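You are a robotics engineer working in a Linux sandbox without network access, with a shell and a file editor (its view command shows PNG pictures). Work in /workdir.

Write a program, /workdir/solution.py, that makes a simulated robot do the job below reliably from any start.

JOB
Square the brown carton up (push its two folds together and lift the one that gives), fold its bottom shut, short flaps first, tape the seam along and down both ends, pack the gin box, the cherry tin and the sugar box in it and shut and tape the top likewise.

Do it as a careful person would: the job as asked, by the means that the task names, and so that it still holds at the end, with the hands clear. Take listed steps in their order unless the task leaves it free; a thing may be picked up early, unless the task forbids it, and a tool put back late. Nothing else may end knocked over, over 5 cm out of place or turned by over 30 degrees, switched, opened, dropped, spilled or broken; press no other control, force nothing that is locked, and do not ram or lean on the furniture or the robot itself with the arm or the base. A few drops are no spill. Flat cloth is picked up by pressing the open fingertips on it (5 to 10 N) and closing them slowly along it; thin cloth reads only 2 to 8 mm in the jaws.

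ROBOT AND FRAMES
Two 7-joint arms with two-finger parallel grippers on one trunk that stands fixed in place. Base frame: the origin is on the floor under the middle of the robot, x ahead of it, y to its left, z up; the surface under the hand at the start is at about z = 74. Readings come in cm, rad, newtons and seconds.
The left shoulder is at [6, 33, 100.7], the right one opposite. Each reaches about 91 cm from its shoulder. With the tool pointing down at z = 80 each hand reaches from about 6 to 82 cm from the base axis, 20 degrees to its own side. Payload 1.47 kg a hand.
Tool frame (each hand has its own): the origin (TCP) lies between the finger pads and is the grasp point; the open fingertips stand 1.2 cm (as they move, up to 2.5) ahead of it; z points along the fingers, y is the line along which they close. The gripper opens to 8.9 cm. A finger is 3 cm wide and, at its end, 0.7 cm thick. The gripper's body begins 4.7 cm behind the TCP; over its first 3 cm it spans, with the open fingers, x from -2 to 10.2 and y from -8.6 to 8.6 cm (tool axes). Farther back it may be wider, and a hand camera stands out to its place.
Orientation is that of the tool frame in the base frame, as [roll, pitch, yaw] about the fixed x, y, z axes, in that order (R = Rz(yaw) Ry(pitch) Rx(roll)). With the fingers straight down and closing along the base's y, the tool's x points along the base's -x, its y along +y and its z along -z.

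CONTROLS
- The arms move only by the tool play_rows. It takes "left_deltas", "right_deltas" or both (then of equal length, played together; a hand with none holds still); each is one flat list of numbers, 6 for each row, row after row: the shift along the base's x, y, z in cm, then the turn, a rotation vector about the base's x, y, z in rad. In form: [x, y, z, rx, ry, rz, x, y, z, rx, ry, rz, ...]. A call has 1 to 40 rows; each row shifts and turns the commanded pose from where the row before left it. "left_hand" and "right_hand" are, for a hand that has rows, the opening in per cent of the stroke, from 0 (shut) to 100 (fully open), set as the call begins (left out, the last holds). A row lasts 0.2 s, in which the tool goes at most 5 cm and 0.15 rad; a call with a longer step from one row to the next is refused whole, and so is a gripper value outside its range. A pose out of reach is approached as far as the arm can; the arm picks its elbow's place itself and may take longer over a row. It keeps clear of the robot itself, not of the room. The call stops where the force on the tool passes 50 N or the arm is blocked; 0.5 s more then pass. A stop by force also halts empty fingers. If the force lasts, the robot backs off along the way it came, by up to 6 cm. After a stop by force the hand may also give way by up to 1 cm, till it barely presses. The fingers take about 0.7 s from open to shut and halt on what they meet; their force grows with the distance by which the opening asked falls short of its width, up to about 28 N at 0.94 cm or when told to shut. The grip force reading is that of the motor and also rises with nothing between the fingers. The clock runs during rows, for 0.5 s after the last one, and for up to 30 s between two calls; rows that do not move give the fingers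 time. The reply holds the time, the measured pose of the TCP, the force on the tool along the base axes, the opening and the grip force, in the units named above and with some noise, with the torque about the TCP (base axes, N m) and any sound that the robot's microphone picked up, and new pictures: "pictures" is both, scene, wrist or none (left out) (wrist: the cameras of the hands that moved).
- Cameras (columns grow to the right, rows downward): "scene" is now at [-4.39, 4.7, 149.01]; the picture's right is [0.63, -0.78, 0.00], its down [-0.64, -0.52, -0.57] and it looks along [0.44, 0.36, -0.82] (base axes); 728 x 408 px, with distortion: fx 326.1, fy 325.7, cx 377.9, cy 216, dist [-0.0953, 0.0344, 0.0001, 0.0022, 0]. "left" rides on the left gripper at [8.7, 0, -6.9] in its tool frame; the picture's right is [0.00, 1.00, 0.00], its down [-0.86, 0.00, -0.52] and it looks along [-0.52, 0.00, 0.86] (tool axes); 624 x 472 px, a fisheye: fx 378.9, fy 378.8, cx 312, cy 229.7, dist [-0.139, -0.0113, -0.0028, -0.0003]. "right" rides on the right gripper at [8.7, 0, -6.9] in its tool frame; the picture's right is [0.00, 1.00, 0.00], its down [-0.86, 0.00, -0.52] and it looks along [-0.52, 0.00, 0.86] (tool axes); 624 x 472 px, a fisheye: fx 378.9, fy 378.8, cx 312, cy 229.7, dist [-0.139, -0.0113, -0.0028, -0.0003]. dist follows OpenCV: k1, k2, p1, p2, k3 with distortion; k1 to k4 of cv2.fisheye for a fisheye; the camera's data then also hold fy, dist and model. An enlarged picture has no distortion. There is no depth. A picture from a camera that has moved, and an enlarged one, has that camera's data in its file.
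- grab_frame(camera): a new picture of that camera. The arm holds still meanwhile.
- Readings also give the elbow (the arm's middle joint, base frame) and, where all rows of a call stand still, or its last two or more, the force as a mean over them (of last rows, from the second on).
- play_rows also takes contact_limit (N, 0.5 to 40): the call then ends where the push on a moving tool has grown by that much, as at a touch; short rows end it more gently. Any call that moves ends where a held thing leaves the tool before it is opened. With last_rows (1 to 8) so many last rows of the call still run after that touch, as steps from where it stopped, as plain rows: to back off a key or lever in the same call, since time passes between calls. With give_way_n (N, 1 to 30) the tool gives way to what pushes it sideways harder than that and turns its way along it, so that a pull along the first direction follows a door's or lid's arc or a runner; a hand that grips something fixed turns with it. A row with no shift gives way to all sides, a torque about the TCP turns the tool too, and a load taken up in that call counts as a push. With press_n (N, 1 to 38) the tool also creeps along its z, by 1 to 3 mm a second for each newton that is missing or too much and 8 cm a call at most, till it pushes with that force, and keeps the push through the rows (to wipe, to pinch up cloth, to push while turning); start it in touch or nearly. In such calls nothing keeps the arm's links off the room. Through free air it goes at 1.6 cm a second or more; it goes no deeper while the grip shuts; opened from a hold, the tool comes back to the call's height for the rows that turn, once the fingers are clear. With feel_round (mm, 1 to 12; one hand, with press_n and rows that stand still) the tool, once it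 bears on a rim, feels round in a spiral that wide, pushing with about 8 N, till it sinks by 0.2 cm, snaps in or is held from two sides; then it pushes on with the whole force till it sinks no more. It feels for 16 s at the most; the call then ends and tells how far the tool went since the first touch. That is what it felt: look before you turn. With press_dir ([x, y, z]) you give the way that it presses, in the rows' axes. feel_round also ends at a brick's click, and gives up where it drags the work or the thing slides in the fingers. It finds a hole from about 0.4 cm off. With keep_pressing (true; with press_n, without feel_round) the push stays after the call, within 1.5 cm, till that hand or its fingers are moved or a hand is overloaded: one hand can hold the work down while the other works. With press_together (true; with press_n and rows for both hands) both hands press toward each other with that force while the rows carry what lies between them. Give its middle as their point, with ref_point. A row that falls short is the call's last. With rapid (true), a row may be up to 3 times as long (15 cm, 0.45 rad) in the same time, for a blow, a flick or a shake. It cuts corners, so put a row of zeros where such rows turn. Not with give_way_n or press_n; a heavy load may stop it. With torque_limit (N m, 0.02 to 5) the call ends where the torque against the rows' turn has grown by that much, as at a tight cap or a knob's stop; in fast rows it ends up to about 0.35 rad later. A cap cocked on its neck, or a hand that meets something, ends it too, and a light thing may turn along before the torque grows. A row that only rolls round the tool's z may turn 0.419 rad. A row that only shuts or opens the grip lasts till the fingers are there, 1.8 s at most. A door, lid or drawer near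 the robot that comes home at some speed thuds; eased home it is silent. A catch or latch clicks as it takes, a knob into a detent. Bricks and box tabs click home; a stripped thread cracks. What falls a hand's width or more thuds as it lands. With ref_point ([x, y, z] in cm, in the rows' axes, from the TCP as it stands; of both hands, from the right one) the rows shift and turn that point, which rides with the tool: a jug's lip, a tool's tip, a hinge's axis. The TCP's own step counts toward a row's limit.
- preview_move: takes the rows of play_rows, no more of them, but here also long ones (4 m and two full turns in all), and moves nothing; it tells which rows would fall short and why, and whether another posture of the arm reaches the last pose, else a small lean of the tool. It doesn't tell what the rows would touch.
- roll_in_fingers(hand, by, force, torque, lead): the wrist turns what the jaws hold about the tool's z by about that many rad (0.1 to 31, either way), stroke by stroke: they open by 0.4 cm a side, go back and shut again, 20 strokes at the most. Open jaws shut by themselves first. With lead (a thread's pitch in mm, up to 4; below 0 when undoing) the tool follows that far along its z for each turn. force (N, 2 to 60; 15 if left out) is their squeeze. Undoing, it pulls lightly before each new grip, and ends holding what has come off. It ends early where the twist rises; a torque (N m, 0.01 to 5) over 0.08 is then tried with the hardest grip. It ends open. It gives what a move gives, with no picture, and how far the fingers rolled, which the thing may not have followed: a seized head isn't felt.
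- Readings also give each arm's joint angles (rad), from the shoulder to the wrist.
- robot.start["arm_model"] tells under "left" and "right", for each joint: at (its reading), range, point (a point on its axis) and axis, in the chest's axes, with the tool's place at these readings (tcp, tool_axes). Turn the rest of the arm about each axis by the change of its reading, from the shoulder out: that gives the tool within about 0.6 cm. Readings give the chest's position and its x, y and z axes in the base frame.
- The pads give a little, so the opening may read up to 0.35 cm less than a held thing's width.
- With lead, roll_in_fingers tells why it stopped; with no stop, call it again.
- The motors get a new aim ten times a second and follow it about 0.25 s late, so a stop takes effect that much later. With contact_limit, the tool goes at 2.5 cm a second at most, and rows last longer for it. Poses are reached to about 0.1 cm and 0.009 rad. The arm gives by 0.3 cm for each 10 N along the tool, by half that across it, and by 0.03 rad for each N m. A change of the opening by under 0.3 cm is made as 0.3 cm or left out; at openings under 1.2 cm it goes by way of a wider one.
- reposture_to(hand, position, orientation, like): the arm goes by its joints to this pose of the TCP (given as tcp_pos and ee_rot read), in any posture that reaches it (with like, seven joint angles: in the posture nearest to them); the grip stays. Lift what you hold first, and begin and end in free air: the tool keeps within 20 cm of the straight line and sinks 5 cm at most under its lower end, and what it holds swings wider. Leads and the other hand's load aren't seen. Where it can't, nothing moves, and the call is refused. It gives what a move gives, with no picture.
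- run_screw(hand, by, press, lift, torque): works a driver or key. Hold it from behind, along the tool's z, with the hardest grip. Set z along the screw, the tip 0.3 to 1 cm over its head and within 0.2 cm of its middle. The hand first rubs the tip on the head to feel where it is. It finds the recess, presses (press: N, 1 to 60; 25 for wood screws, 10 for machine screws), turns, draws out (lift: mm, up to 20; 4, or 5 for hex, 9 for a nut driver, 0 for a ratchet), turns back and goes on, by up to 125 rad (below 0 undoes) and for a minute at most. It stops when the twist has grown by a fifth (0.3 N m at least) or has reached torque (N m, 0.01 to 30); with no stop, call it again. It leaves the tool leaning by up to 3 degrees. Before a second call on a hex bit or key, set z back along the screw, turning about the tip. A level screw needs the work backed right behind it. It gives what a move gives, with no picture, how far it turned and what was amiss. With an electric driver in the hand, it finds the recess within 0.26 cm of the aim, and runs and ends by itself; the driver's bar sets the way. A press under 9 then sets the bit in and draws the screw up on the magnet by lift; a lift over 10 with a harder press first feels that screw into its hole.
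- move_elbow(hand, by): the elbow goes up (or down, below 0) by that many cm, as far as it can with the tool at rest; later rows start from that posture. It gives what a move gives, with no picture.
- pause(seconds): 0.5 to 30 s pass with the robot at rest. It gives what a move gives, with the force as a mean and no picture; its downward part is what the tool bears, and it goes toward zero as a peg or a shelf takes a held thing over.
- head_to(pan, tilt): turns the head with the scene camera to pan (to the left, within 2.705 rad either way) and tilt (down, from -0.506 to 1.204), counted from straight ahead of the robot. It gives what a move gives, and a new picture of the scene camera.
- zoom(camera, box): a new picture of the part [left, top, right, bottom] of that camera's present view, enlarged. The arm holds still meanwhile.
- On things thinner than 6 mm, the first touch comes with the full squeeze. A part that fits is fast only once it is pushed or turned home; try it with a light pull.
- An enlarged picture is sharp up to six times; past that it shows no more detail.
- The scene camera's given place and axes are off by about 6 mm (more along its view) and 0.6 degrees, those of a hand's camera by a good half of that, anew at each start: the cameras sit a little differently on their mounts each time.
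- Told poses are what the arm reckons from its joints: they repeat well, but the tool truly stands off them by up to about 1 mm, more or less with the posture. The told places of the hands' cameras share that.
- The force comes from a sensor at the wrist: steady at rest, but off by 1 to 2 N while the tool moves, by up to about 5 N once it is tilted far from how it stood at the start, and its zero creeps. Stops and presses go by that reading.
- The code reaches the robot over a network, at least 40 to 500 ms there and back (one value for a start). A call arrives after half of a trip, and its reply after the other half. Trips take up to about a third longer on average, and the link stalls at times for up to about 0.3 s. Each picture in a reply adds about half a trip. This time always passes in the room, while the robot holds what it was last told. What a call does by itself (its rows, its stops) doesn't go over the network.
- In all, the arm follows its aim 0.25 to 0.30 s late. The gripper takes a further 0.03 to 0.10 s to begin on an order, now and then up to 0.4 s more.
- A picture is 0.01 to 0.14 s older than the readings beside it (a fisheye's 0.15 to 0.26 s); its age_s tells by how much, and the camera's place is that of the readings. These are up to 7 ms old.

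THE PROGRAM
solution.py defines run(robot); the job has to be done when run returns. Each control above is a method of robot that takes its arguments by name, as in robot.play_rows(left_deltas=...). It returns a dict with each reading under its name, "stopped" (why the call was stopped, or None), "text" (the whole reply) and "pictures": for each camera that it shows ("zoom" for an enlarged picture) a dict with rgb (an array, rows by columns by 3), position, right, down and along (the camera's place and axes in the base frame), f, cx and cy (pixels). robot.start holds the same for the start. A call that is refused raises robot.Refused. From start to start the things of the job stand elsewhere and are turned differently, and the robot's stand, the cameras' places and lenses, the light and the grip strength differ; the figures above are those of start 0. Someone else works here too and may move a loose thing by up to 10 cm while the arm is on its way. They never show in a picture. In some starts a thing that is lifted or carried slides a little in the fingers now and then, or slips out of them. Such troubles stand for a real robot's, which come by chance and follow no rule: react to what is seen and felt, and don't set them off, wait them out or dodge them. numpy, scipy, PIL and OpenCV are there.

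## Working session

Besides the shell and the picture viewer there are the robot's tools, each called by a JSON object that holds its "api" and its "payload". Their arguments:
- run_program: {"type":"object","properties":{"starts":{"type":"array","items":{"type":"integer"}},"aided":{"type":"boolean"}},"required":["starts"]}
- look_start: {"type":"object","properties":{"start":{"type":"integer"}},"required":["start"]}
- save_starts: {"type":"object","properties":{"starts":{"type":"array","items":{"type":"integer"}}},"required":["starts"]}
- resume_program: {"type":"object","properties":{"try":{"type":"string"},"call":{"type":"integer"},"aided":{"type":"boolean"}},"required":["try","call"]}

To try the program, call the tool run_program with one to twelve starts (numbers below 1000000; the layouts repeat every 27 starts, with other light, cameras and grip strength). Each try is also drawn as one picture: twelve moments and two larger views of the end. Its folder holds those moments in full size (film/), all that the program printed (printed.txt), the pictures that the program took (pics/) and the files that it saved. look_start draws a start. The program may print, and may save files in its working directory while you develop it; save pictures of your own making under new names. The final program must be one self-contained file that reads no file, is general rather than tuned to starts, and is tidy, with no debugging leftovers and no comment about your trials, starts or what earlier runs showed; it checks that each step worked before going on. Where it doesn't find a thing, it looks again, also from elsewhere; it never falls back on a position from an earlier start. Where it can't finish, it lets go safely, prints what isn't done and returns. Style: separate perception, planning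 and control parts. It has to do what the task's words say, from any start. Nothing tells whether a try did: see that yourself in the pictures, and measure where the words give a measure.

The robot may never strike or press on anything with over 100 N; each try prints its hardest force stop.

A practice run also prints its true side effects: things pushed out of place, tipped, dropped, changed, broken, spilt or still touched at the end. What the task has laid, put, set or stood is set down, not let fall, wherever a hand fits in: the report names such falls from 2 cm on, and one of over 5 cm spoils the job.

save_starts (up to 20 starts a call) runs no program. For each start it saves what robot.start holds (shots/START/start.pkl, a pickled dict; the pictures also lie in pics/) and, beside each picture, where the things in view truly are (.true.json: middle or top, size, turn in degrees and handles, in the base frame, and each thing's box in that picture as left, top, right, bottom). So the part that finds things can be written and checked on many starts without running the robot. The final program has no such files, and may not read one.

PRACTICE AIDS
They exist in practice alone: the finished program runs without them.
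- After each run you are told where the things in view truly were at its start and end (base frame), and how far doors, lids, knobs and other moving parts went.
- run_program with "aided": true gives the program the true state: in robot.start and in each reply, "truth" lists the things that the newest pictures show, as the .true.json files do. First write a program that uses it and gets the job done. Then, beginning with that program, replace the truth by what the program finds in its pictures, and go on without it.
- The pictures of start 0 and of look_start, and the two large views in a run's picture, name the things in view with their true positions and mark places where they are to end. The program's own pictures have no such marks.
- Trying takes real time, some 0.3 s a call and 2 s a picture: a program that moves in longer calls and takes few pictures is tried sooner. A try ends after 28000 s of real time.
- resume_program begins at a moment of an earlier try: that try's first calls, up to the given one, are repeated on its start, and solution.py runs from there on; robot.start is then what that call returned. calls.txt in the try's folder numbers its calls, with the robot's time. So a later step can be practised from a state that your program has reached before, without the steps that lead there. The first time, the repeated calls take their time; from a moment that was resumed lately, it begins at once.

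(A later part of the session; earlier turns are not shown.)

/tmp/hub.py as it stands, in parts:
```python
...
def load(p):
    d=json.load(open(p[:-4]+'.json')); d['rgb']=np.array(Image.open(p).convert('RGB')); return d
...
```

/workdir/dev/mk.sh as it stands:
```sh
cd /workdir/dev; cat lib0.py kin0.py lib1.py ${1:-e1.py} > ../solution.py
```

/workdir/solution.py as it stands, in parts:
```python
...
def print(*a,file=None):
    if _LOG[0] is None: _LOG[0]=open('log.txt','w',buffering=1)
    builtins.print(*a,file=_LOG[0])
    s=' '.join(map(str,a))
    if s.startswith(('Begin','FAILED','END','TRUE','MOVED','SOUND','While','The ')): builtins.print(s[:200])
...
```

{"api": "run_program", "payload": {"starts": [18,23,24,26,0,4], "aided": true}}

```text
start 18: the program ran to its end; ended at 920 s after 537 calls; force stops 0; side effects: none; picture: runs/066_start18/film.png
truly, at the start (base frame, cm): brown carton middle [37.8, 24.4, 74.2], turned -92.0 degrees; gin box middle [58.6, 54.4, 75.7], turned 1.0 degrees; brown carton inside top [33.4, 24.6, 82.3], turned -92.0 degrees; cherry tin middle [39.1, 51.5, 76.0], turned -19.0 degrees; sugar box middle [28.7, 46.4, 75.7], turned 6.0 degrees; brown carton left bottom flap middle [29.3, 28.8, 74.8], turned to 0.0 degrees (shut 90.0, open 0.0); brown carton left wall middle [38.0, 28.4, 74.8], turned to 2.0 degrees (shut 90.0, open 0.0); brown carton left top flap middle [46.7, 28.0, 74.8], turned to 0.0 degrees (shut 90.0, open 0.0); brown carton front bottom flap middle [28.7, 24.8, 74.2], turned to 0.0 degrees (shut 90.0, open 0.0); brown carton back wall middle [37.2, 8.4, 75.1], turned to 178.0 degrees (shut 90.0, open 0.0); brown carton back top flap middle [46.3, 8.0, 75.1], turned to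 0.0 degrees (shut 90.0, open 0.0); brown carton back bottom flap middle [28.0, 8.8, 75.1], turned to 0.0 degrees (shut 90.0, open 0.0); brown carton front top flap middle [46.9, 24.0, 74.2], turned to 0.0 degrees (shut 90.0, open 0.0); red tape gun middle [47.4, -10.4, 76.9], turned -19.0 degrees; leaflet middle [75.3, 16.8, 87.3], turned -89.0 degrees
truly, at the end (base frame, cm): brown carton middle [44.0, 21.6, 79.2], turned 14.0 degrees; gin box middle [46.3, 14.6, 76.4], turned -32.0 degrees; brown carton inside top [46.0, 13.7, 74.8], turned 14.0 degrees; cherry tin middle [52.6, 18.0, 76.7], turned -78.0 degrees; sugar box middle [40.0, 9.0, 76.5], turned 60.0 degrees; brown carton left top flap middle [38.3, 11.8, 83.9], turned to 90.0 degrees (shut 90.0, open 0.0); brown carton front top flap middle [45.0, 17.7, 84.3], turned to 90.3 degrees (shut 90.0, open 0.0); brown carton left wall middle [34.3, 10.7, 79.2], turned to 88.9 degrees (shut 90.0, open 0.0)
truly, parts that move: brown carton left bottom flap turns from 90 (shut) to 0 (open) degrees: 0 at the start, 0 to 153 on the way, 89.7 at the end; brown carton left wall turns from 90 (shut) to 0 (open) degrees: 2 at the start, 2 to 135 on the way, 88.9 at the end; brown carton left top flap turns from 90 (shut) to 0 (open) degrees: 0 at the start, 0 to 123.6 on the way, 90 at the end; brown carton front bottom flap turns from 90 (shut) to 0 (open) degrees: 0 at the start, -0.4 to 90.3 on the way, 90 at the end; brown carton back wall turns from 90 (shut) to 0 (open) degrees: 178 at the start, 45 to 178 on the way, 91.1 at the end; brown carton back top flap turns from 90 (shut) to 0 (open) degrees: 0 at the start, -0.6 to 90.3 on the way, 90.2 at the end; brown carton back bottom flap turns from 90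 (shut) to 0 (open) degrees: 0 at the start, -0.4 to 90.3 on the way, 90 at the end; brown carton front top flap turns from 90 (shut) to 0 (open) degrees: 0 at the start, 0 to 90.3 on the way, 90.3 at the end
Beginning a step anew: there was nothing to press on.
SOUND 458 heard: thud, thud
Beginning a step anew: a move did not get to its end: stopped in row 5 (right hand): the held thing left the tool; the commanded pose is now the measured one.
END after 20 park call 537 real 1304

start 23: the program ran to its end; ended at 821 s after 471 calls; force stops 1, the hardest at 50 N; side effects: none; picture: runs/066_start23/film.png
truly, at the start (base frame, cm): brown carton middle [52.1, 14.8, 74.2], turned -72.0 degrees; gin box middle [68.7, 44.6, 75.7], turned 0.0 degrees; brown carton inside top [47.9, 13.5, 82.3], turned -72.0 degrees; cherry tin middle [61.0, 33.6, 76.0], turned -21.0 degrees; sugar box middle [46.9, 39.0, 75.7], turned -117.0 degrees; brown carton back bottom flap middle [48.2, -3.2, 75.1], turned to 0.0 degrees (shut 90.0, open 0.0); brown carton back wall middle [56.9, -0.4, 75.1], turned to 178.0 degrees (shut 90.0, open 0.0); brown carton front bottom flap middle [43.4, 12.1, 74.2], turned to 0.0 degrees (shut 90.0, open 0.0); brown carton left bottom flap middle [42.6, 16.0, 74.8], turned to 0.0 degrees (shut 90.0, open 0.0); brown carton left wall middle [50.9, 18.6, 74.8], turned to 2.0 degrees (shut 90.0, open 0.0); brown carton back top flap middle [65.6, 2.3, 75.1], turned to 0.0 degrees (shut 90.0, open 0.0); brown carton front top flap middle [60.8, 17.6, 74.2], turned to 0.0 degrees (shut 90.0, open 0.0); brown carton left top flap middle [59.2, 21.3, 74.8], turned to 0.0 degrees (shut 90.0, open 0.0); red tape gun middle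 [65.0, -20.9, 76.9], turned -6.0 degrees
truly, at the end (base frame, cm): brown carton middle [49.8, 13.8, 79.2], turned 2.0 degrees; gin box middle [49.3, 4.9, 76.4], turned 136.0 degrees; brown carton inside top [50.0, 5.7, 74.8], turned 2.0 degrees; cherry tin middle [42.7, 2.9, 76.7], turned 87.0 degrees; sugar box middle [57.0, 8.8, 76.5], turned -133.0 degrees
truly, parts that move: brown carton back bottom flap turns from 90 (shut) to 0 (open) degrees: 0 at the start, 0 to 90.3 on the way, 90 at the end; brown carton back wall turns from 90 (shut) to 0 (open) degrees: 178 at the start, 45 to 178 on the way, 91.1 at the end; brown carton front bottom flap turns from 90 (shut) to 0 (open) degrees: 0 at the start, -0.3 to 90.3 on the way, 90 at the end; brown carton left bottom flap turns from 90 (shut) to 0 (open) degrees: 0 at the start, 0 to 152.3 on the way, 89.7 at the end; brown carton left wall turns from 90 (shut) to 0 (open) degrees: 2 at the start, 2 to 135 on the way, 88.9 at the end; brown carton back top flap turns from 90 (shut) to 0 (open) degrees: 0 at the start, -0.2 to 90.3 on the way, 90.2 at the end; brown carton front top flap turns from 90 (shut) to 0 (open) degrees: 0 at the start, 0 to 90.3 on the way, 90.2 at the end; brown carton left top flap turns from 90 (shut) to 0 (open) degrees: 0 at the start, 0 to 125.1 on the way, 90 at the end
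Beginning a step anew: a move did not get to its end: stopped in row 1 (right hand): the force on the tool passed its limit at 50 N (the readings are from after the stop); the commanded pose is now th
TRUE MOVE 124 red tape gun [ 65.6 -21.1  76.9] [ 65.6 -20.9 103.3] -6.0 1
TRUE MOVE 125 red tape gun [ 65.6 -20.9 103.3] [ 26.1 -30.3 112.4] 15.0 45
TRUE MOVE 127 red tape gun [ 26.1 -30.3 112.4] [ 65.6 -21.1  86.7] -6.0 1
SOUND 128 heard: thud
TRUE MOVE 128 red tape gun [ 65.6 -21.1  86.7] [ 64.6 -22.6  76.9] -2.0 0
END after 20 park call 471 real 1188

start 24: the program ran to its end; ended at 805 s after 415 calls; force stops 0; side effects: none; picture: runs/066_start24/film.png
truly, at the start (base frame, cm): gin box middle [71.2, 32.2, 75.7], turned 87.0 degrees; brown carton inside top [44.8, 17.3, 82.3], turned -94.0 degrees; cherry tin middle [53.3, 45.3, 76.0], turned -71.0 degrees; sugar box middle [42.8, 37.3, 75.7], turned 25.0 degrees; brown carton back wall middle [48.1, 1.0, 75.1], turned to 178.0 degrees (shut 90.0, open 0.0); brown carton back bottom flap middle [39.0, 1.7, 75.1], turned to 0.0 degrees (shut 90.0, open 0.0); brown carton back top flap middle [57.2, 0.3, 75.1], turned to 0.0 degrees (shut 90.0, open 0.0); brown carton front bottom flap middle [40.1, 17.6, 74.2], turned to 0.0 degrees (shut 90.0, open 0.0); brown carton left wall middle [49.5, 21.0, 74.8], turned to 2.0 degrees (shut 90.0, open 0.0); brown carton front top flap middle [58.3, 16.3, 74.2], turned to 0.0 degrees (shut 90.0, open 0.0); brown carton left bottom flap middle [40.8, 21.6, 74.8], turned to 0.0 degrees (shut 90.0, open 0.0); brown carton left top flap middle [58.2, 20.3, 74.8], turned to 0.0 degrees (shut 90.0, open 0.0); red tape gun middle [58.4, -21.5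, 76.9], turned -11.0 degrees
truly, at the end (base frame, cm): brown carton middle [49.8, 14.0, 79.2], turned 1.0 degrees; gin box middle [49.2, 5.2, 76.4], turned -45.0 degrees; brown carton inside top [50.0, 5.8, 74.8], turned 1.0 degrees; cherry tin middle [42.4, 3.1, 76.7], turned 36.0 degrees; sugar box middle [56.5, 8.7, 76.5], turned -134.0 degrees
truly, parts that move: brown carton back wall turns from 90 (shut) to 0 (open) degrees: 178 at the start, 45 to 178 on the way, 91.1 at the end; brown carton back bottom flap turns from 90 (shut) to 0 (open) degrees: 0 at the start, 0 to 90.3 on the way, 90 at the end; brown carton back top flap turns from 90 (shut) to 0 (open) degrees: 0 at the start, -0.3 to 90.3 on the way, 90.2 at the end; brown carton front bottom flap turns from 90 (shut) to 0 (open) degrees: 0 at the start, 0 to 90.3 on the way, 90 at the end; brown carton left wall turns from 90 (shut) to 0 (open) degrees: 2 at the start, 2 to 135 on the way, 88.9 at the end; brown carton front top flap turns from 90 (shut) to 0 (open) degrees: 0 at the start, 0 to 90.3 on the way, 90.3 at the end; brown carton left bottom flap turns from 90 (shut) to 0 (open) degrees: 0 at the start, 0 to 152 on the way, 89.7 at the end; brown carton left top flap turns from 90 (shut) to 0 (open) degrees: 0 at the start, 0 to 124 on the way, 90 at the end
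END after 20 park call 415 real 1183

start 26: the program ran to its end; ended at 953 s after 442 calls; force stops 0; side effects: none; picture: runs/066_start26/film.png
truly, at the start (base frame, cm): gin box middle [71.9, 44.2, 75.7], turned 48.0 degrees; brown carton inside top [50.5, 20.4, 82.3], turned -101.0 degrees; cherry tin middle [60.6, 45.9, 76.0], turned 19.0 degrees; sugar box middle [43.3, 44.1, 75.7], turned -117.0 degrees; brown carton back bottom flap middle [42.9, 5.6, 75.1], turned to 0.0 degrees (shut 90.0, open 0.0); brown carton back wall middle [51.8, 3.9, 75.1], turned to 178.0 degrees (shut 90.0, open 0.0); brown carton front bottom flap middle [45.9, 21.3, 74.2], turned to 0.0 degrees (shut 90.0, open 0.0); brown carton back top flap middle [60.8, 2.1, 75.1], turned to 0.0 degrees (shut 90.0, open 0.0); brown carton left bottom flap middle [47.1, 25.2, 74.8], turned to 0.0 degrees (shut 90.0, open 0.0); brown carton left wall middle [55.7, 23.5, 74.8], turned to 2.0 degrees (shut 90.0, open 0.0); brown carton front top flap middle [63.9, 17.8, 74.2], turned to 0.0 degrees (shut 90.0, open 0.0); brown carton left top flap middle [64.2, 21.8, 74.8], turned to 0.0 degrees (shut 90.0, open 0.0); red tape gun middle [56.7, -21.8, 76.9], turned -2.0 degrees
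truly, at the end (base frame, cm): brown carton middle [49.6, 13.7, 79.2], turned 2.0 degrees; gin box middle [49.0, 4.8, 76.4], turned -45.0 degrees; brown carton inside top [50.0, 5.5, 74.8], turned 2.0 degrees; cherry tin middle [42.3, 3.0, 76.7], turned 127.0 degrees; sugar box middle [56.6, 8.4, 76.5], turned -133.0 degrees
truly, parts that move: brown carton back bottom flap turns from 90 (shut) to 0 (open) degrees: 0 at the start, 0 to 90.3 on the way, 90 at the end; brown carton back wall turns from 90 (shut) to 0 (open) degrees: 178 at the start, 45 to 178 on the way, 91.2 at the end; brown carton front bottom flap turns from 90 (shut) to 0 (open) degrees: 0 at the start, -0.3 to 90.3 on the way, 90 at the end; brown carton back top flap turns from 90 (shut) to 0 (open) degrees: 0 at the start, -0.3 to 90.3 on the way, 90.2 at the end; brown carton left bottom flap turns from 90 (shut) to 0 (open) degrees: 0 at the start, 0 to 151 on the way, 89.7 at the end; brown carton left wall turns from 90 (shut) to 0 (open) degrees: 2 at the start, 2 to 135 on the way, 88.8 at the end; brown carton front top flap turns from 90 (shut) to 0 (open) degrees: 0 at the start, 0 to 90.3 on the way, 90.3 at the end; brown carton left top flap turns from 90 (shut) to 0 (open) degrees: 0 at the start, 0 to 124.2 on the way, 90 at the end
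END after 20 park call 442 real 1307

start 0: the program ran to its end; ended at 760 s after 448 calls; force stops 0; side effects: none; picture: runs/066_start0/film.png
truly, at the start (base frame, cm): brown carton middle [39.5, 23.5, 74.2], turned -70.0 degrees; gin box middle [53.4, 53.3, 75.7], turned -89.0 degrees; brown carton inside top [35.4, 21.9, 82.3], turned -70.0 degrees; cherry tin middle [39.7, 45.9, 76.0], turned -32.0 degrees; sugar box middle [62.4, 52.1, 75.7], turned -66.0 degrees; brown carton back wall middle [45.1, 8.5, 75.1], turned to 178.0 degrees (shut 90.0, open 0.0); brown carton back top flap middle [53.7, 11.7, 75.1], turned to 0.0 degrees (shut 90.0, open 0.0); brown carton back bottom flap middle [36.5, 5.3, 75.1], turned to 0.0 degrees (shut 90.0, open 0.0); brown carton left bottom flap middle [29.9, 24.2, 74.8], turned to 0.0 degrees (shut 90.0, open 0.0); brown carton left wall middle [38.1, 27.2, 74.8], turned to 2.0 degrees (shut 90.0, open 0.0); brown carton front top flap middle [48.1, 26.6, 74.2], turned to 0.0 degrees (shut 90.0, open 0.0); brown carton front bottom flap middle [31.0, 20.3, 74.2], turned to 0.0 degrees (shut 90.0, open 0.0); red tape gun middle [53.2, -12.4, 76.9], turned -11.0 degrees; brown carton left top flap middle [46.3, 30.3, 74.8], turned to 0.0 degrees (shut 90.0, open 0.0)
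truly, at the end (base frame, cm): brown carton middle [49.5, 16.7, 79.2], turned 2.0 degrees; gin box middle [51.1, 9.3, 76.4], turned -44.0 degrees; cherry tin middle [57.6, 11.2, 76.7], turned -106.0 degrees; sugar box middle [43.6, 5.7, 76.5], turned 47.0 degrees; brown carton left top flap middle [41.9, 8.3, 83.9], turned to 89.9 degrees (shut 90.0, open 0.0)
truly, parts that move: brown carton back wall turns from 90 (shut) to 0 (open) degrees: 178 at the start, 45 to 178 on the way, 91.1 at the end; brown carton back top flap turns from 90 (shut) to 0 (open) degrees: 0 at the start, -0.1 to 90.3 on the way, 90.2 at the end; brown carton back bottom flap turns from 90 (shut) to 0 (open) degrees: 0 at the start, 0 to 90.3 on the way, 90 at the end; brown carton left bottom flap turns from 90 (shut) to 0 (open) degrees: 0 at the start, 0 to 153.6 on the way, 89.7 at the end; brown carton left wall turns from 90 (shut) to 0 (open) degrees: 2 at the start, 2 to 135 on the way, 88.9 at the end; brown carton front top flap turns from 90 (shut) to 0 (open) degrees: 0 at the start, 0 to 90.3 on the way, 90.2 at the end; brown carton front bottom flap turns from 90 (shut) to 0 (open) degrees: 0 at the start, -0.2 to 90.3 on the way, 90 at the end; brown carton left top flap turns from 90 (shut) to 0 (open) degrees: 0 at the start, 0 to 123.9 on the way, 89.9 at the end
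END after 20 park call 448 real 1127

start 4: the program ran to its end; ended at 819 s after 463 calls; force stops 0; side effects: none; picture: runs/066_start4/film.png
truly, at the start (base frame, cm): brown carton middle [60.7, 13.1, 74.2], turned -116.0 degrees; gin box middle [64.6, 34.8, 75.7], turned 17.0 degrees; brown carton inside top [56.7, 15.1, 82.3], turned -116.0 degrees; cherry tin middle [65.5, 46.1, 76.0], turned 95.0 degrees; sugar box middle [44.1, 42.2, 75.7], turned 45.0 degrees; brown carton back bottom flap middle [45.5, 2.7, 75.1], turned to 0.0 degrees (shut 90.0, open 0.0); brown carton right bottom flap middle [44.1, -1.1, 74.5], turned to -0.0 degrees (shut 90.0, open 0.0); brown carton back wall middle [53.7, -1.3, 75.1], turned to 178.0 degrees (shut 90.0, open 0.0); brown carton back top flap middle [61.9, -5.2, 75.1], turned to 0.0 degrees (shut 90.0, open 0.0); brown carton front bottom flap middle [52.5, 17.1, 74.2], turned to 0.0 degrees (shut 90.0, open 0.0); brown carton left bottom flap middle [54.6, 20.6, 74.8], turned to 0.0 degrees (shut 90.0, open 0.0); brown carton left wall middle [62.4, 16.7, 74.8], turned to 2.0 degrees (shut 90.0, open 0.0); brown carton front top flap middle [68.9, 9.2, 74.2], turned to 0.0 degrees (shut 90.0, open 0.0); red tape gun middle [62.7, -20.4, 76.9], turned 10.0 degrees; brown carton left top flap middle [70.3, 12.9, 74.8], turned to 0.0 degrees (shut 90.0, open 0.0)
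truly, at the end (base frame, cm): brown carton middle [49.6, 14.0, 79.2], turned 2.0 degrees; gin box middle [49.2, 5.1, 76.4], turned 136.0 degrees; brown carton inside top [49.9, 5.8, 74.8], turned 2.0 degrees; cherry tin middle [42.3, 2.9, 76.7], turned -153.0 degrees; sugar box middle [56.7, 8.8, 76.5], turned 47.0 degrees
truly, parts that move: brown carton back bottom flap turns from 90 (shut) to 0 (open) degrees: 0 at the start, 0 to 90.3 on the way, 90 at the end; brown carton right bottom flap turns from 90 (shut) to 0 (open) degrees: -0 at the start, -0 to 149.6 on the way, 89.7 at the end; brown carton back wall turns from 90 (shut) to 0 (open) degrees: 178 at the start, 45 to 178 on the way, 91.1 at the end; brown carton back top flap turns from 90 (shut) to 0 (open) degrees: 0 at the start, -0.2 to 90.3 on the way, 90.2 at the end; brown carton front bottom flap turns from 90 (shut) to 0 (open) degrees: 0 at the start, -0.1 to 90.3 on the way, 90 at the end; brown carton left bottom flap turns from 90 (shut) to 0 (open) degrees: 0 at the start, 0 to 153 on the way, 89.7 at the end; brown carton left wall turns from 90 (shut) to 0 (open) degrees: 2 at the start, 2 to 135 on the way, 88.9 at the end; brown carton front top flap turns from 90 (shut) to 0 (open) degrees: 0 at the start, -0.6 to 90.3 on the way, 90.3 at the end
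SOUND 123 heard: thud
Beginning a step anew: a move did not get to its end: stopped in row 11 (right hand): the held thing left the tool; the commanded pose is now the measured one.
END after 20 park call 463 real 1200
```

```bash
cd /workdir; for s in 18 23; do echo "#### $s"; grep -B9 -A16 "^Beginning" runs/066_start$s/log.txt | grep -v '^ *File\|^    \|^$\|^Traceb\|^<run\|tape contrast' | cut -c1-170 | head -75; done
```

```text
#### 18
  roll [34.27 10.65 79.76] 50 F [-4.5 -1.   0.1] err [-0.28 -0.07  0.07] heard: rip
  slip h [0.17 0.05 0.  ] about v -0.9 about w -0.8
  roll [34.27 10.65 79.96] 45 F [-3.28 -0.91 -0.66] err [-0.25 -0.06  0.07]
  roll [34.27 10.65 79.96] 42 F [-4.57 -1.32 -0.24] err [-0.25 -0.06  0.07] heard: snap
carton (46.3 13.5 13.5) -> (46.3 13.7 14.4) q0.94 h0.00 k1.00 err 0.14 -0.02 z79.2 yaw 0.2
== 19 return_gun call 435 t 758.9
  slip h [ 0.08  0.   -0.12] about v -0.6 about w -0.3
Beginning a step anew: there was nothing to press on.
TROUBLE t 781.8 | l [23.0, 32.01, 115.98] F[0.2, -0.8, -1.3] w0.0 | r [42.34, -11.0, 85.12] F[0.8, 0.5, -3.1] w2.18
  # TROUBLE bB=90 bT=90 bW=91 fB=90 fT=90 lB=90 lT=90 lW=89 rT=90 | ([44.0, 21.6, 79.2], 14.0, 90)
SOUND 458 heard: thud, thud
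STOP stopped in row 9 (right hand): the held thing left the tool; the commanded pose is now the measured one
at t 795.3 | l [23.0, 32.02, 115.98] F[0.0, -0.7, -1.3] w2.0 | r [42.25, -10.9, 110.62] F[0.3, 0.8, 0.8] w0.0
sight tape gun (38.1 -9.1 -18.6) (40.1 -10.4 -30.6) 0.0 1.0
find tape gun (34.8 -17.8 -0.6) 0.93 False False
choose [7.41]
--
swung t 817.6 | l [23.01, 32.02, 115.98] F[0.1, -0.7, -1.1] w2.0 | r [39.98, -8.1, 102.87] F[0.8, 0.3, -3.3] w2.18
  gun ([46.4, -6.4, 102.7], 0.0, 0, [[37.0, -8.2, 102.7]])
laid t 830.5 | l [22.99, 32.01, 115.98] F[0.0, -0.9, -1.1] w2.0 | r [39.94, -8.07, 77.06] F[-0.9, -1.0, 5.8] w2.18
  gun ([46.3, -6.5, 76.9], 0.0, 0, [[36.9, -8.2, 76.9]])
  gun ([46.3, -6.5, 76.9], 0.0, 0, [[36.9, -8.2, 76.9]])
sight tape gun (37.0 -8.1 0.0) (37.0 -7.8 0.2) 0.93 0.05
sight tape gun (37.0 -7.8 0.2) (37.0 -7.8 0.2) 0.93 0.05
STOP stopped in row 5 (right hand): the held thing left the tool; the commanded pose is now the measured one
at t 859.0 | l [22.99, 32.01, 115.98] F[0.1, -0.8, -1.1] w2.0 | r [41.44, -7.9, 86.31] F[0.6, 0.5, 0.7] w0.0
Beginning a step anew: a move did not get to its end: stopped in row 5 (right hand): the held thing left the tool; the commanded pose is now the measured one.
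TROUBLE t 859.0 | l [22.99, 32.01, 115.98] F[0.1, -0.8, -1.1] w2.0 | r [41.44, -7.9, 86.31] F[0.6, 0.5, 0.7] w0.0
  # TROUBLE bB=90 bT=90 bW=91 fB=90 fT=90 lB=90 lT=90 lW=89 rB=90 rT=90 | ([44.0, 21.6, 79.2], 14.0, 90)
sight tape gun (37.0 -7.8 0.2) (37.4 -7.4 2.4) 0.0 0.94
find tape gun (37.2 -7.8 -1.0) 0.92 False False
sight tape gun (37.2 -7.8 -1.0) (37.1 -7.5 -0.7) 0.93 0.05
sight tape gun (37.1 -7.5 -0.7) (37.1 -7.5 -0.7) 0.94 0.05
  slip h [ 0.13 -0.12 -0.03] about v -0.9 about w -0.1
laid t 913.4 | l [23.0, 32.02, 115.98] F[0.1, -0.6, -0.7] w2.0 | r [42.13, -10.52, 76.79] F[0.4, 0.9, -0.5] w2.18
#### 23
choose [5.52]
carton (50.8 5.8 0.2) -> (50.7 5.9 0.2) q0.91 h0.00 k1.00 err 0.11 0.03 z87.1 yaw -1.0
bent t 185.0 | l [50.89, 9.9, 95.19] F[0.4, 1.8, 7.8] w0.0 | r [50.85, 1.86, 95.17] F[-1.0, -2.0, 7.6] w0.0
  #  bB=90 bW=92 fB=90 lB=90 lW=88 rB=90 rW=88 | ([50.7, -2.3, 87.1], 1.0, 90)
== 6 tape call 105 t 189.1
carton (50.7 5.9 0.2) -> (50.9 6.1 1.9) q0.90 h0.00 k0.99 err 0.25 0.27 z87.1 yaw 2.6
sight tape gun (55.7 -21.5 -6.2) (55.9 -21.9 -5.7) 0.88 0.04
STOP stopped in row 1 (right hand): the force on the tool passed its limit at 50 N (the readings are from after the stop); the commanded pose is now the measured one
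at t 211.2 | l [22.97, 32.02, 116.02] F[-0.1, 0.1, -0.5] w0.0 | r [60.19, -22.3, 76.82] F[-2.0, -2.2, 5.0] w2.2
Beginning a step anew: a move did not get to its end: stopped in row 1 (right hand): the force on the tool passed its limit at 50 N (the readings are from after the stop)
TROUBLE t 211.2 | l [22.97, 32.02, 116.02] F[-0.1, 0.1, -0.5] w0.0 | r [60.19, -22.3, 76.82] F[-2.0, -2.2, 5.0] w2.2
  # TROUBLE fB=48 lB=90 lW=88 rB=89 rW=88 | ([50.6, -2.3, 87.1], 1.0, 90)
TRUE MOVE 124 red tape gun [ 65.6 -21.1  76.9] [ 65.6 -20.9 103.3] -6.0 1
TRUE MOVE 125 red tape gun [ 65.6 -20.9 103.3] [ 26.1 -30.3 112.4] 15.0 45
carton (50.9 6.1 1.9) -> (50.9 6.1 1.8) q0.90 h0.00 k1.00 err 0.22 0.25 z87.1 yaw 2.5
TRUE MOVE 127 red tape gun [ 26.1 -30.3 112.4] [ 65.6 -21.1  86.7] -6.0 1
SOUND 128 heard: thud
TRUE MOVE 128 red tape gun [ 65.6 -21.1  86.7] [ 64.6 -22.6  76.9] -2.0 0
```

```bash
cd /workdir; sed -n 434,460p runs/066_start18/calls.txt | cut -c1-200; grep -h "laid t" runs/066_*/log.txt | sed -E 's/\| l \[2[23][^|]*\|/|/'; grep -h "^STOP" runs/066_*/log.txt | cut -c1-110 | sed -E 's/row [0-9]+/row N/' | sort | uniq -c
```

```text
434 759.0 s zoom
435 759.3 s zoom
436 761.8 s play_rows
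437 761.9 s preview_move
438 766.6 s play_rows
439 768.4 s play_rows
440 768.5 s grab_frame
441 769.4 s play_rows
442 770.3 s play_rows
443 771.1 s play_rows
444 772.8 s play_rows
445 773.6 s play_rows
446 774.5 s play_rows
447 775.5 s play_rows
448 776.5 s play_rows
449 777.5 s play_rows
450 778.5 s play_rows
451 779.3 s play_rows
452 780.1 s play_rows
453 781.0 s play_rows
454 781.8 s play_rows
455 781.9 s grab_frame
456 783.8 s play_rows
457 784.7 s play_rows
458 795.3 s play_rows
459 800.4 s reposture_to
460 800.5 s grab_frame
laid t 325.9 | r [48.01, -13.82, 77.71] F[-0.9, -0.7, 4.1] w2.19
laid t 751.5 | r [48.05, -13.94, 76.81] F[0.0, -0.9, 0.6] w2.19
laid t 333.5 | r [42.26, -10.5, 76.97] F[-0.2, 0.6, -0.6] w2.18
laid t 830.5 | r [39.94, -8.07, 77.06] F[-0.9, -1.0, 5.8] w2.18
laid t 913.4 | r [42.13, -10.52, 76.79] F[0.4, 0.9, -0.5] w2.18
laid t 370.8 | r [60.02, -21.84, 76.84] F[0.7, -0.4, -0.8] w2.2
laid t 812.7 | r [60.08, -22.08, 76.95] F[-0.6, -0.5, -1.7] w2.2
laid t 335.9 | r [53.4, -22.08, 76.91] F[-0.2, -0.1, -1.1] w2.2
laid t 796.1 | r [53.58, -22.47, 77.03] F[-0.2, 0.4, -1.5] w2.2
laid t 401.9 | r [51.94, -23.21, 76.94] F[0.0, 0.1, -2.1] w2.2
laid t 935.1 | r [52.23, -23.04, 77.04] F[-0.2, -0.2, -2.2] w2.2
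laid t 381.3 | r [58.65, -23.17, 76.87] F[-0.7, 0.0, -0.7] w2.2
laid t 810.7 | r [58.45, -23.12, 76.87] F[-0.8, -0.3, -0.4] w2.2
     14 STOP stopped in row N (left hand): the force on the tool changed by as much as was asked; the commanded pose n
      1 STOP stopped in row N (left hand): the held thing left the tool; the commanded pose is now the measured one
      1 STOP stopped in row N (right hand): the force on the tool passed its limit at 50 N (the readings are from afte
      3 STOP stopped in row N (right hand): the held thing left the tool; the commanded pose is now the measured one
```

```bash
cd /workdir; ls runs/066_start18/pics | grep -v json | tail -22 | tr '\n' ' '; python3 - <<'EOF'
import json,glob
for f in sorted(glob.glob('/workdir/runs/066_start18/pics/*_right.json'))[-12:]:
    j=json.load(open(f)); print(f[-14:],{k:j[k] for k in j if k in('position','time_s','age_s')})
EOF
grep -n "set_gun_down" -A9 solution.py | sed -n 12,40p; sed -n 1,12p runs/066_start18/calls.txt
```

```text
472_right.png 478_zoom.png 479_zoom.png 485_right.png 500_scene.png 505_right.png 506_zoom.png 513_scene.png 516_scene.png 521_scene.png 523_scene.png 526_right.png 529_right.png 540_right.png 542_scene.png 547_right.png 548_zoom.png 551_right.png 554_right.png 565_right.png 571_right.png 582_right.png 472_right.json {'position': [24.79, -2.34, 94.82], 'age_s': 0.248}
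485_right.json {'position': [43.43, -11.08, 97.73], 'age_s': 0.218}
505_right.json {'position': [31.36, -30.65, 122.97], 'age_s': 0.221}
526_right.json {'position': [42.71, -8.01, 97.7], 'age_s': 0.22}
529_right.json {'position': [42.67, -7.73, 97.69], 'age_s': 0.236}
540_right.json {'position': [42.61, -7.84, 87.83], 'age_s': 0.221}
547_right.json {'position': [31.35, -30.67, 122.96], 'age_s': 0.228}
551_right.json {'position': [42.83, -7.77, 97.67], 'age_s': 0.22}
554_right.json {'position': [42.76, -7.38, 97.65], 'age_s': 0.226}
565_right.json {'position': [42.77, -7.6, 87.82], 'age_s': 0.25}
571_right.json {'position': [43.45, -10.94, 97.77], 'age_s': 0.235}
582_right.json {'position': [43.35, -10.94, 97.81], 'age_s': 0.245}
1890:    def set_gun_down(self, down):
1891-        """Lowers the tape gun till the table bears it, and lets go. It may hang lower than it was grasped."""
1892-        hands = self.hands
1893-        if hands.move(down, contact_limit=8):
1894-            hands.press(['right'], -Z, 4, 2)
1895-        show(hands, 'laid')
1896-        hands.grip('right', 5.5)
1897-        hands.note('right', None)
1898-
1899-    def hover_over_gun(self):
--
2005:        self.set_gun_down(plan['down'])
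2006-        hands.move({'right': plan['over']['right'][1:]})
2007-
2008-    def return_gun(self):
2009-        """Lays the gun where it was taken from; takes it up again if it has come to lie elsewhere."""
2010-        for _ in range(3):
2011-            self.put_gun_back()
2012-            if not self.sight('right', GUN):
2013-                self.hover_over_gun()
2014-            gun, home = self.things[GUN], self.gun_home
1 3.6 s reposture_to
2 6.8 s reposture_to
3 8.2 s head_to
4 8.3 s grab_frame
5 8.5 s zoom
6 11.9 s reposture_to
7 13.5 s play_rows
8 13.6 s grab_frame
9 18.2 s reposture_to
10 19.9 s play_rows
11 19.9 s grab_frame
12 22.9 s reposture_to
```

```bash
cd /workdir; grep -n -A14 "== 19" runs/066_start18/log.txt | cut -c1-160; grep -c . runs/066_start18/printed.txt; sed -n 1,12p runs/066_start18/printed.txt | cut -c1-200; python3 dev/rolls2.py runs/066_start0 runs/066_start24 runs/066_start26 | cut -c1-400
```

```text
236:== 19 return_gun call 435 t 758.9
237-  slip h [ 0.08  0.   -0.12] about v -0.6 about w -0.3
238-Beginning a step anew: there was nothing to press on.
239-Traceback (most recent call last):
240-  File "solution.py", line 1894, in set_gun_down
241-    hands.press(['right'], -Z, 4, 2)
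242-    ~~~~~~~~~~~^^^^^^^^^^^^^^^^^^^^^
243-  File "solution.py", line 1344, in press
244-    raise Trouble('there was nothing to press on')
245-<run_path>.Trouble: there was nothing to press on
246-
247-TROUBLE t 781.8 | l [23.0, 32.01, 115.98] F[0.2, -0.8, -1.3] w0.0 | r [42.34, -11.0, 85.12] F[0.8, 0.5, -3.1] w2.18
248-  # TROUBLE bB=90 bT=90 bW=91 fB=90 fT=90 lB=90 lT=90 lW=89 rT=90 | ([44.0, 21.6, 79.2], 14.0, 90)
249-SOUND 458 heard: thud, thud
250-STOP stopped in row 9 (right hand): the held thing left the tool; the commanded pose is now the measured one
4
Beginning a step anew: there was nothing to press on.
SOUND 458 heard: thud, thud
Beginning a step anew: a move did not get to its end: stopped in row 5 (right hand): the held thing left the tool; the commanded pose is now the measured one.
END after 20 park call 537 real 1304
066_0 6 [1.0, 1.0]  | 3/0>4/0 4/-1r 4/0r 3/3 4/2>2/4r 0/2>0/6 1/7r 1/8r 1/7r 0/5>0/6r 1/3>0/6r 0/6r 0/0 -4/0>-4/0r -4/1>-5/1r -5/1 -4/1r -4/0S err [-0.03 -0.16]
066_0 18 [1.0, 1.0]  | 4/0r 4/0r 4/0r 4/3r 4/2>3/4 1/5>1/5 1/8r 1/7r 0/5>0/7r 0/4>0/7r 0/6r 0/5r -1/0 -5/0r -5/0 -5/0r -5/0r -4/-1 -5/0S err [-0.09  0.19]
066_24 6 [1.0, 1.0]  | 3/0>4/0 4/0r 4/0r 3/2r 3/4 1/5>1/6 1/8r 1/8r 1/6r 1/7r 0/6r 0/5r 0/0 -4/0>-5/1r -5/1r -4/1 -4/1>-5/0r -4/0 -5/0S err [-0.01  0.13]
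066_24 18 [1.0, 1.0]  | 4/0>4/0r 4/0r 4/0r 3/3>6/4r 4/5r 5/4>0/7 1/8r 1/8r 1/7r 0/6r 0/5>0/5r 0/5r 0/0 -5/0r -5/1r -4/0 -5/0r -4/0 -5/1S err [-0.33 -0.21]
066_26 6 [1.0, 1.0]  | 3/0>5/0 4/-1r 4/-1r 4/2r 3/4 1/6 1/8r 1/8r 1/7r 1/6r 1/4>0/6r 0/6r 0/0 -4/0>-4/0r -4/0>-4/0 -4/0>-5/0r -4/0r -4/0 -5/0S err [0.09 0.04]
066_26 18 [1.0, 1.0]  | 4/0 4/0r 4/0r 4/2r 3/1>2/2 0/2>0/6 1/7r 1/8r 1/6r 0/5r -1/7r 0/4>-1/6r -2/0 -6/0r -5/1r -4/0 -4/0r -3/0 -6/1S err [-0.17  0.36]
```

```bash
cd /workdir; ls; wc -l src/*; cat src/mk.sh; cat src/dbg.py
```

```text
__pycache__
dev
pics
runs
shots
solution.py
src
start0
   122 src/dbg.py
    10 src/mk.sh
    90 src/p0_base.py
   453 src/p1_see.py
   183 src/p2_arm.py
   492 src/p3_plan.py
   213 src/p4_control.py
   749 src/p5_job.py
  2312 total
# usage: mk.sh [LAST [RUNDIR CK]]
cd /workdir/src; cat p0_base.py p1*.py p2*.py p3*.py p4*.py p5*.py dbg.py > ../solution.py
python3 - "$@" >> ../solution.py <<'PY'
import sys,base64,pickle
a=sys.argv[1:]; print('LAST =',a[0] if a else 99)
if len(a)>1:
    b=open(f'/workdir/runs/{a[1]}/ck{a[2]}.pkl','rb').read(); print('CK =',repr(base64.b64encode(b).decode())); print('resume at call',pickle.loads(b)['n'],file=sys.stderr)
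else: print('CK = None')
PY
python3 -m py_compile ../solution.py
import pickle, base64, time, traceback, sys, builtins
_LOG=[None]
def print(*a,file=None):
    if _LOG[0] is None: _LOG[0]=open('log.txt','w',buffering=1)
    builtins.print(*a,file=_LOG[0])
    s=' '.join(map(str,a))
    if s.startswith(('Begin','FAILED','END','TRUE','MOVED','SOUND','While','The ')): builtins.print(s[:200])
np.set_printoptions(precision=2,suppress=True,linewidth=200)
def _f(x):
    if isinstance(x,(float,np.floating)): return round(float(x),2)
    if isinstance(x,Spot): return '(%.1f %.1f %.1f)'%(x.x,x.y,x.yaw)
    return x
def log(*a): print(*[_f(x) for x in a])
def show(h,tag=''):
    L=h.reply
    print(tag,'t',L['time_s'],*[f"| {k[0]} {L[k+'_tcp_pos']} F{L[k+'_wrist_force']} w{L[k+'_gripper_width']}" for k in HANDS])
def _T(r): return {t['name']:t for t in r.get('truth',[])}
def _tl(T):
    s=' '.join(f"{n[13:].replace(' flap','').replace('bottom','B').replace('top','T').replace(' ','').replace('wall','W').replace('front','f').replace('back','b').replace('left','l').replace('right','r')}={t['now']:.0f}" for n,t in sorted(T.items()) if 'now' in t and abs(t['now'])>1.5)
    c=T.get('brown carton'); return s+' | '+str(c and (c['centre'],c['yaw'],c['tilt']))
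def truth(h,tag='',cam='scene',quiet=False):
    if not AIDED[0]: return {}
    T=_T(h.robot.grab_frame(camera=cam))
    if not quiet: print('  #',tag,_tl(T))
    return T
def check(job,m):
    spot=m.spot if m else job.spot
    T=_T(job.eyes.robot.last); o=''
    W=[T.get('brown carton'+n) for n in ('',' back wall',' left wall',' right wall')]
    for a,b in ((0,1),(2,3)):
        if W[a] and W[b] and isinstance(job.shape,Carton):
            c=(np.array(W[a]['centre'])+W[b]['centre'])/2; o='err %.2f %.2f z%.1f yaw %.1f'%(spot.x-c[0],spot.y-c[1],c[2],wrap(spot.yaw-bearing(np.array(W[a]['centre'])-W[b]['centre']),90))
    if isinstance(job.shape,Sleeve) and W[0]:
        y=W[0]['yaw']; c=np.array(W[0]['centre'])+heading(y)*8.1; o='err %.2f %.2f yaw %.1f'%(spot.x-c[0],spot.y-c[1],wrap(spot.yaw-y,90))
    log('carton',job.spot,'->',spot,m and 'q%.2f h%.2f k%.2f'%(m.quality,m.hidden,m.kept),o)
def check_all(job):
    T=_T(job.eyes.robot.last); log('room',job.room.front,job.room.left,job.room.leaflet,'fix',*job.eyes.fix.values())
    for n,p in job.things.items():
        t=T.get('red '+n if n==GUN else n)
        if t: b=t['handles'][0] if n==GUN else t['centre']; log(' ',n,p,'err',p.x-b[0],p.y-b[1],wrap(p.yaw-t['yaw'],SHAPES[n].period))
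    check(job,None)
def goods(job):
    T=_T(job.eyes.robot.last)
    for n in GOODS:
        if n in T: log('  ',n,job.spot.local(np.array(T[n]['centre'])),wrap(T[n]['yaw']-job.spot.yaw,180),T[n]['tilt'])
def slip(h):
    if not AIDED[0]: return
    t=_T(h.robot.grab_frame(camera='right')).get('red tape gun')
    if not t: print('  slip: no gun'); return
    p,R=h.pose('right'); F=R@GRASP_AXES.T
    c=F.T@(np.array(t['centre'])-p)+GRASP; g=F.T@(np.array(t['handles'][0])-p)+GRASP; d=c-g
    print('  slip h',g,'about v %.1f about w %.1f'%(np.degrees(np.arctan2(d[2],d[0])),np.degrees(np.arctan2(d[1],d[0]))-10.4))
def swung(hand,margin,q,n):
    if margin<1 or n>1: log('swing',hand,margin,q,n)
def rolled(r,mark):
    h=r.hands; o=[l for l in h.reply['text'].split('\n') if 'heard' in l]
    log('  roll',mark.point,round(float(np.degrees(np.arcsin(mark.axes[2,1])))),'F',r.force(mark.axes),'err',r.error,*o)
def in_hand(job,name):
    if not AIDED[0]: return
    h=job.hands; t=_T(h.robot.grab_frame(camera='left')).get(name)
    if t:
        p,R=h.pose('left'); p0,R0=hold_pose(name,Spot(0,0,0)); d=R0@R.T@(np.array(t['centre'])-p)+p0-Z*(TABLE+GOODS[name][2]/2)
        log('  in hand',d,'yaw',wrap(t['yaw']-bearing(R[:,0]),180),'tilt',t['tilt'])
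def snap(job):
    t=_T(job.eyes.robot.grab_frame(camera='scene')).get('red tape gun'); print('  gun',t and (t['centre'],t['yaw'],t['tilt'],t['handles']))
def troubled(job):
    print(traceback.format_exc(limit=-2)); show(job.hands,'TROUBLE'); truth(job.hands,'TROUBLE')
AIDED=[False]; FRESH=0
class Proxy:
    def __init__(s,robot,n): s.r=robot; s.n=n; s.start=s.last=robot.start; s.Refused=robot.Refused; AIDED[0]='truth' in robot.start; s.seen={}; s.job=None; s.quiet=set()
    def __getattr__(s,k):
        f=getattr(s.r,k)
        def g(**kw):
            s.n+=1; s.last=r=f(**kw)
            if k=='preview_move':
                if 'every row is in' not in r['text']: print('preview',r['text'][:500])
                return r
            for l in r['text'].split('\n'):
                if 'leant' in l: print('SOUND',s.n,l,r.get('left_joint angles'),r.get('right_joint angles'))
                if 'heard' in l and not set(l[6:].replace(',',' ').split())<={'rip','snap'}: print('SOUND',s.n,l)
            if k in('play_rows','reposture_to') and s.job.things:
                for hd in HANDS:
                    q=np.array([r[hd+'_joint angles']]); G=s.job.hands.arms[hd].balls(q); c=np.concatenate([g[0] for g in G],1); rr=np.concatenate([g[1] for g in G])
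                    for nm,b in zip(('leaf','win'),fixtures(s.job.room)):
                        d=(b.distance(c)-rr)[0]+.5
                        if d.min()<0.7: print('  close',s.n,hd,nm,'ball',d.argmin(),round(d.min(),1),q[0])
            for n,t in _T(r).items():
                if n in GOODS or n=='red tape gun':
                    if sys._getframe(4).f_code.co_name=='drag' or sys._getframe(5).f_code.co_name=='drag': s.quiet.add(n)
                    c=np.array(t['centre']); m=n.replace('red ','')
                    if n in s.seen and np.linalg.norm(c-s.seen[n])>1 and m not in s.job.hands.held.values() and m not in s.job.packed and m not in s.quiet: print('TRUE MOVE',s.n,n,s.seen[n],c,t['yaw'],t['tilt'])
                    s.seen[n]=c; s.quiet.discard(m)
            s.quiet|=set(s.job.hands.held.values())
            return r
        return g
def run(robot):
    robot=Proxy(robot,0); job=robot.job=Job(robot); first=0; notes=[]
    if CK:
        ck=pickle.loads(base64.b64decode(CK)); robot.n=ck['n']; first=ck['k']+1
        mk=lambda v: Spot(*v)
        st=lambda m:[s for s in (LYING,CROSSWISE,LENGTHWISE,ON_END) if np.allclose(s,m)][0]
        job.things={n:mk(v) for n,v in ck['things'].items()}; job.spot=mk(ck['spot']); job.shape=FLAT if ck['shape'] is None else Carton(st(ck['shape'][0]),*ck['shape'][1:])
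        r=ck['room']; job.hands.room=Room(r[0],r[1],mk(r[2])); job.hands.aim=ck['aim']; job.eyes.front=r[0]; job.eyes.fix=ck['fix']; job.eyes.wide=dict(ck['wide'],rgb=np.zeros(ck['wide']['rgb'],np.uint8))
        if FRESH: job.hands.aim={h:job.hands.pose(h) for h in HANDS}; robot.n=FRESH
        for k,v in ck['more'].items(): setattr(job,k,v)
        job.gun_home=mk(ck['home']) if 'home' in ck else job.things[GUN]
        if ck['k'] in (6,18): job.hands.note('right',GUN,GUN_LOAD)
    steps=[s for _,part in job.steps() for s in part]; T0=time.time()
    for k in range(first,len(steps)):
        step=steps[k]; name=getattr(step,'__name__',None) or step.func.__name__+' '+step.args[0]; t0=time.time(); print('==',k,name,'call',robot.n,'t',job.hands.reply['time_s'])
        try: job.achieve(step)
        except Exception:
            print(traceback.format_exc(limit=-3)); truth(job.hands,'FAILED'); print('FAILED in',k,name); break
        t=lambda p:(p.x,p.y,p.yaw)
        pickle.dump(dict(n=robot.n,k=k,things={n:t(p) for n,p in job.things.items()},spot=t(job.spot),shape=None if job.shape is FLAT else (job.shape.stance,job.shape.flaps,job.shape.other_flaps),
            room=(job.room.front,job.room.left,t(job.room.leaflet)),aim=job.hands.aim,fix=job.eyes.fix,wide={**{a:b for a,b in job.eyes.wide.items() if a!='rgb'},'rgb':job.eyes.wide['rgb'].shape},
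            home=t(job.gun_home),more=dict(packed=job.packed,mirror=job.mirror)),open(f'ck{k}.pkl','wb'))
        if k==LAST: break
    if 'EXP' in globals():
        try: EXP(job)
        except Exception: print(traceback.format_exc(limit=-3)); print('FAILED exp')
    print('END after',k,name,'call',robot.n,'real %.0f'%(time.time()-T0))
```

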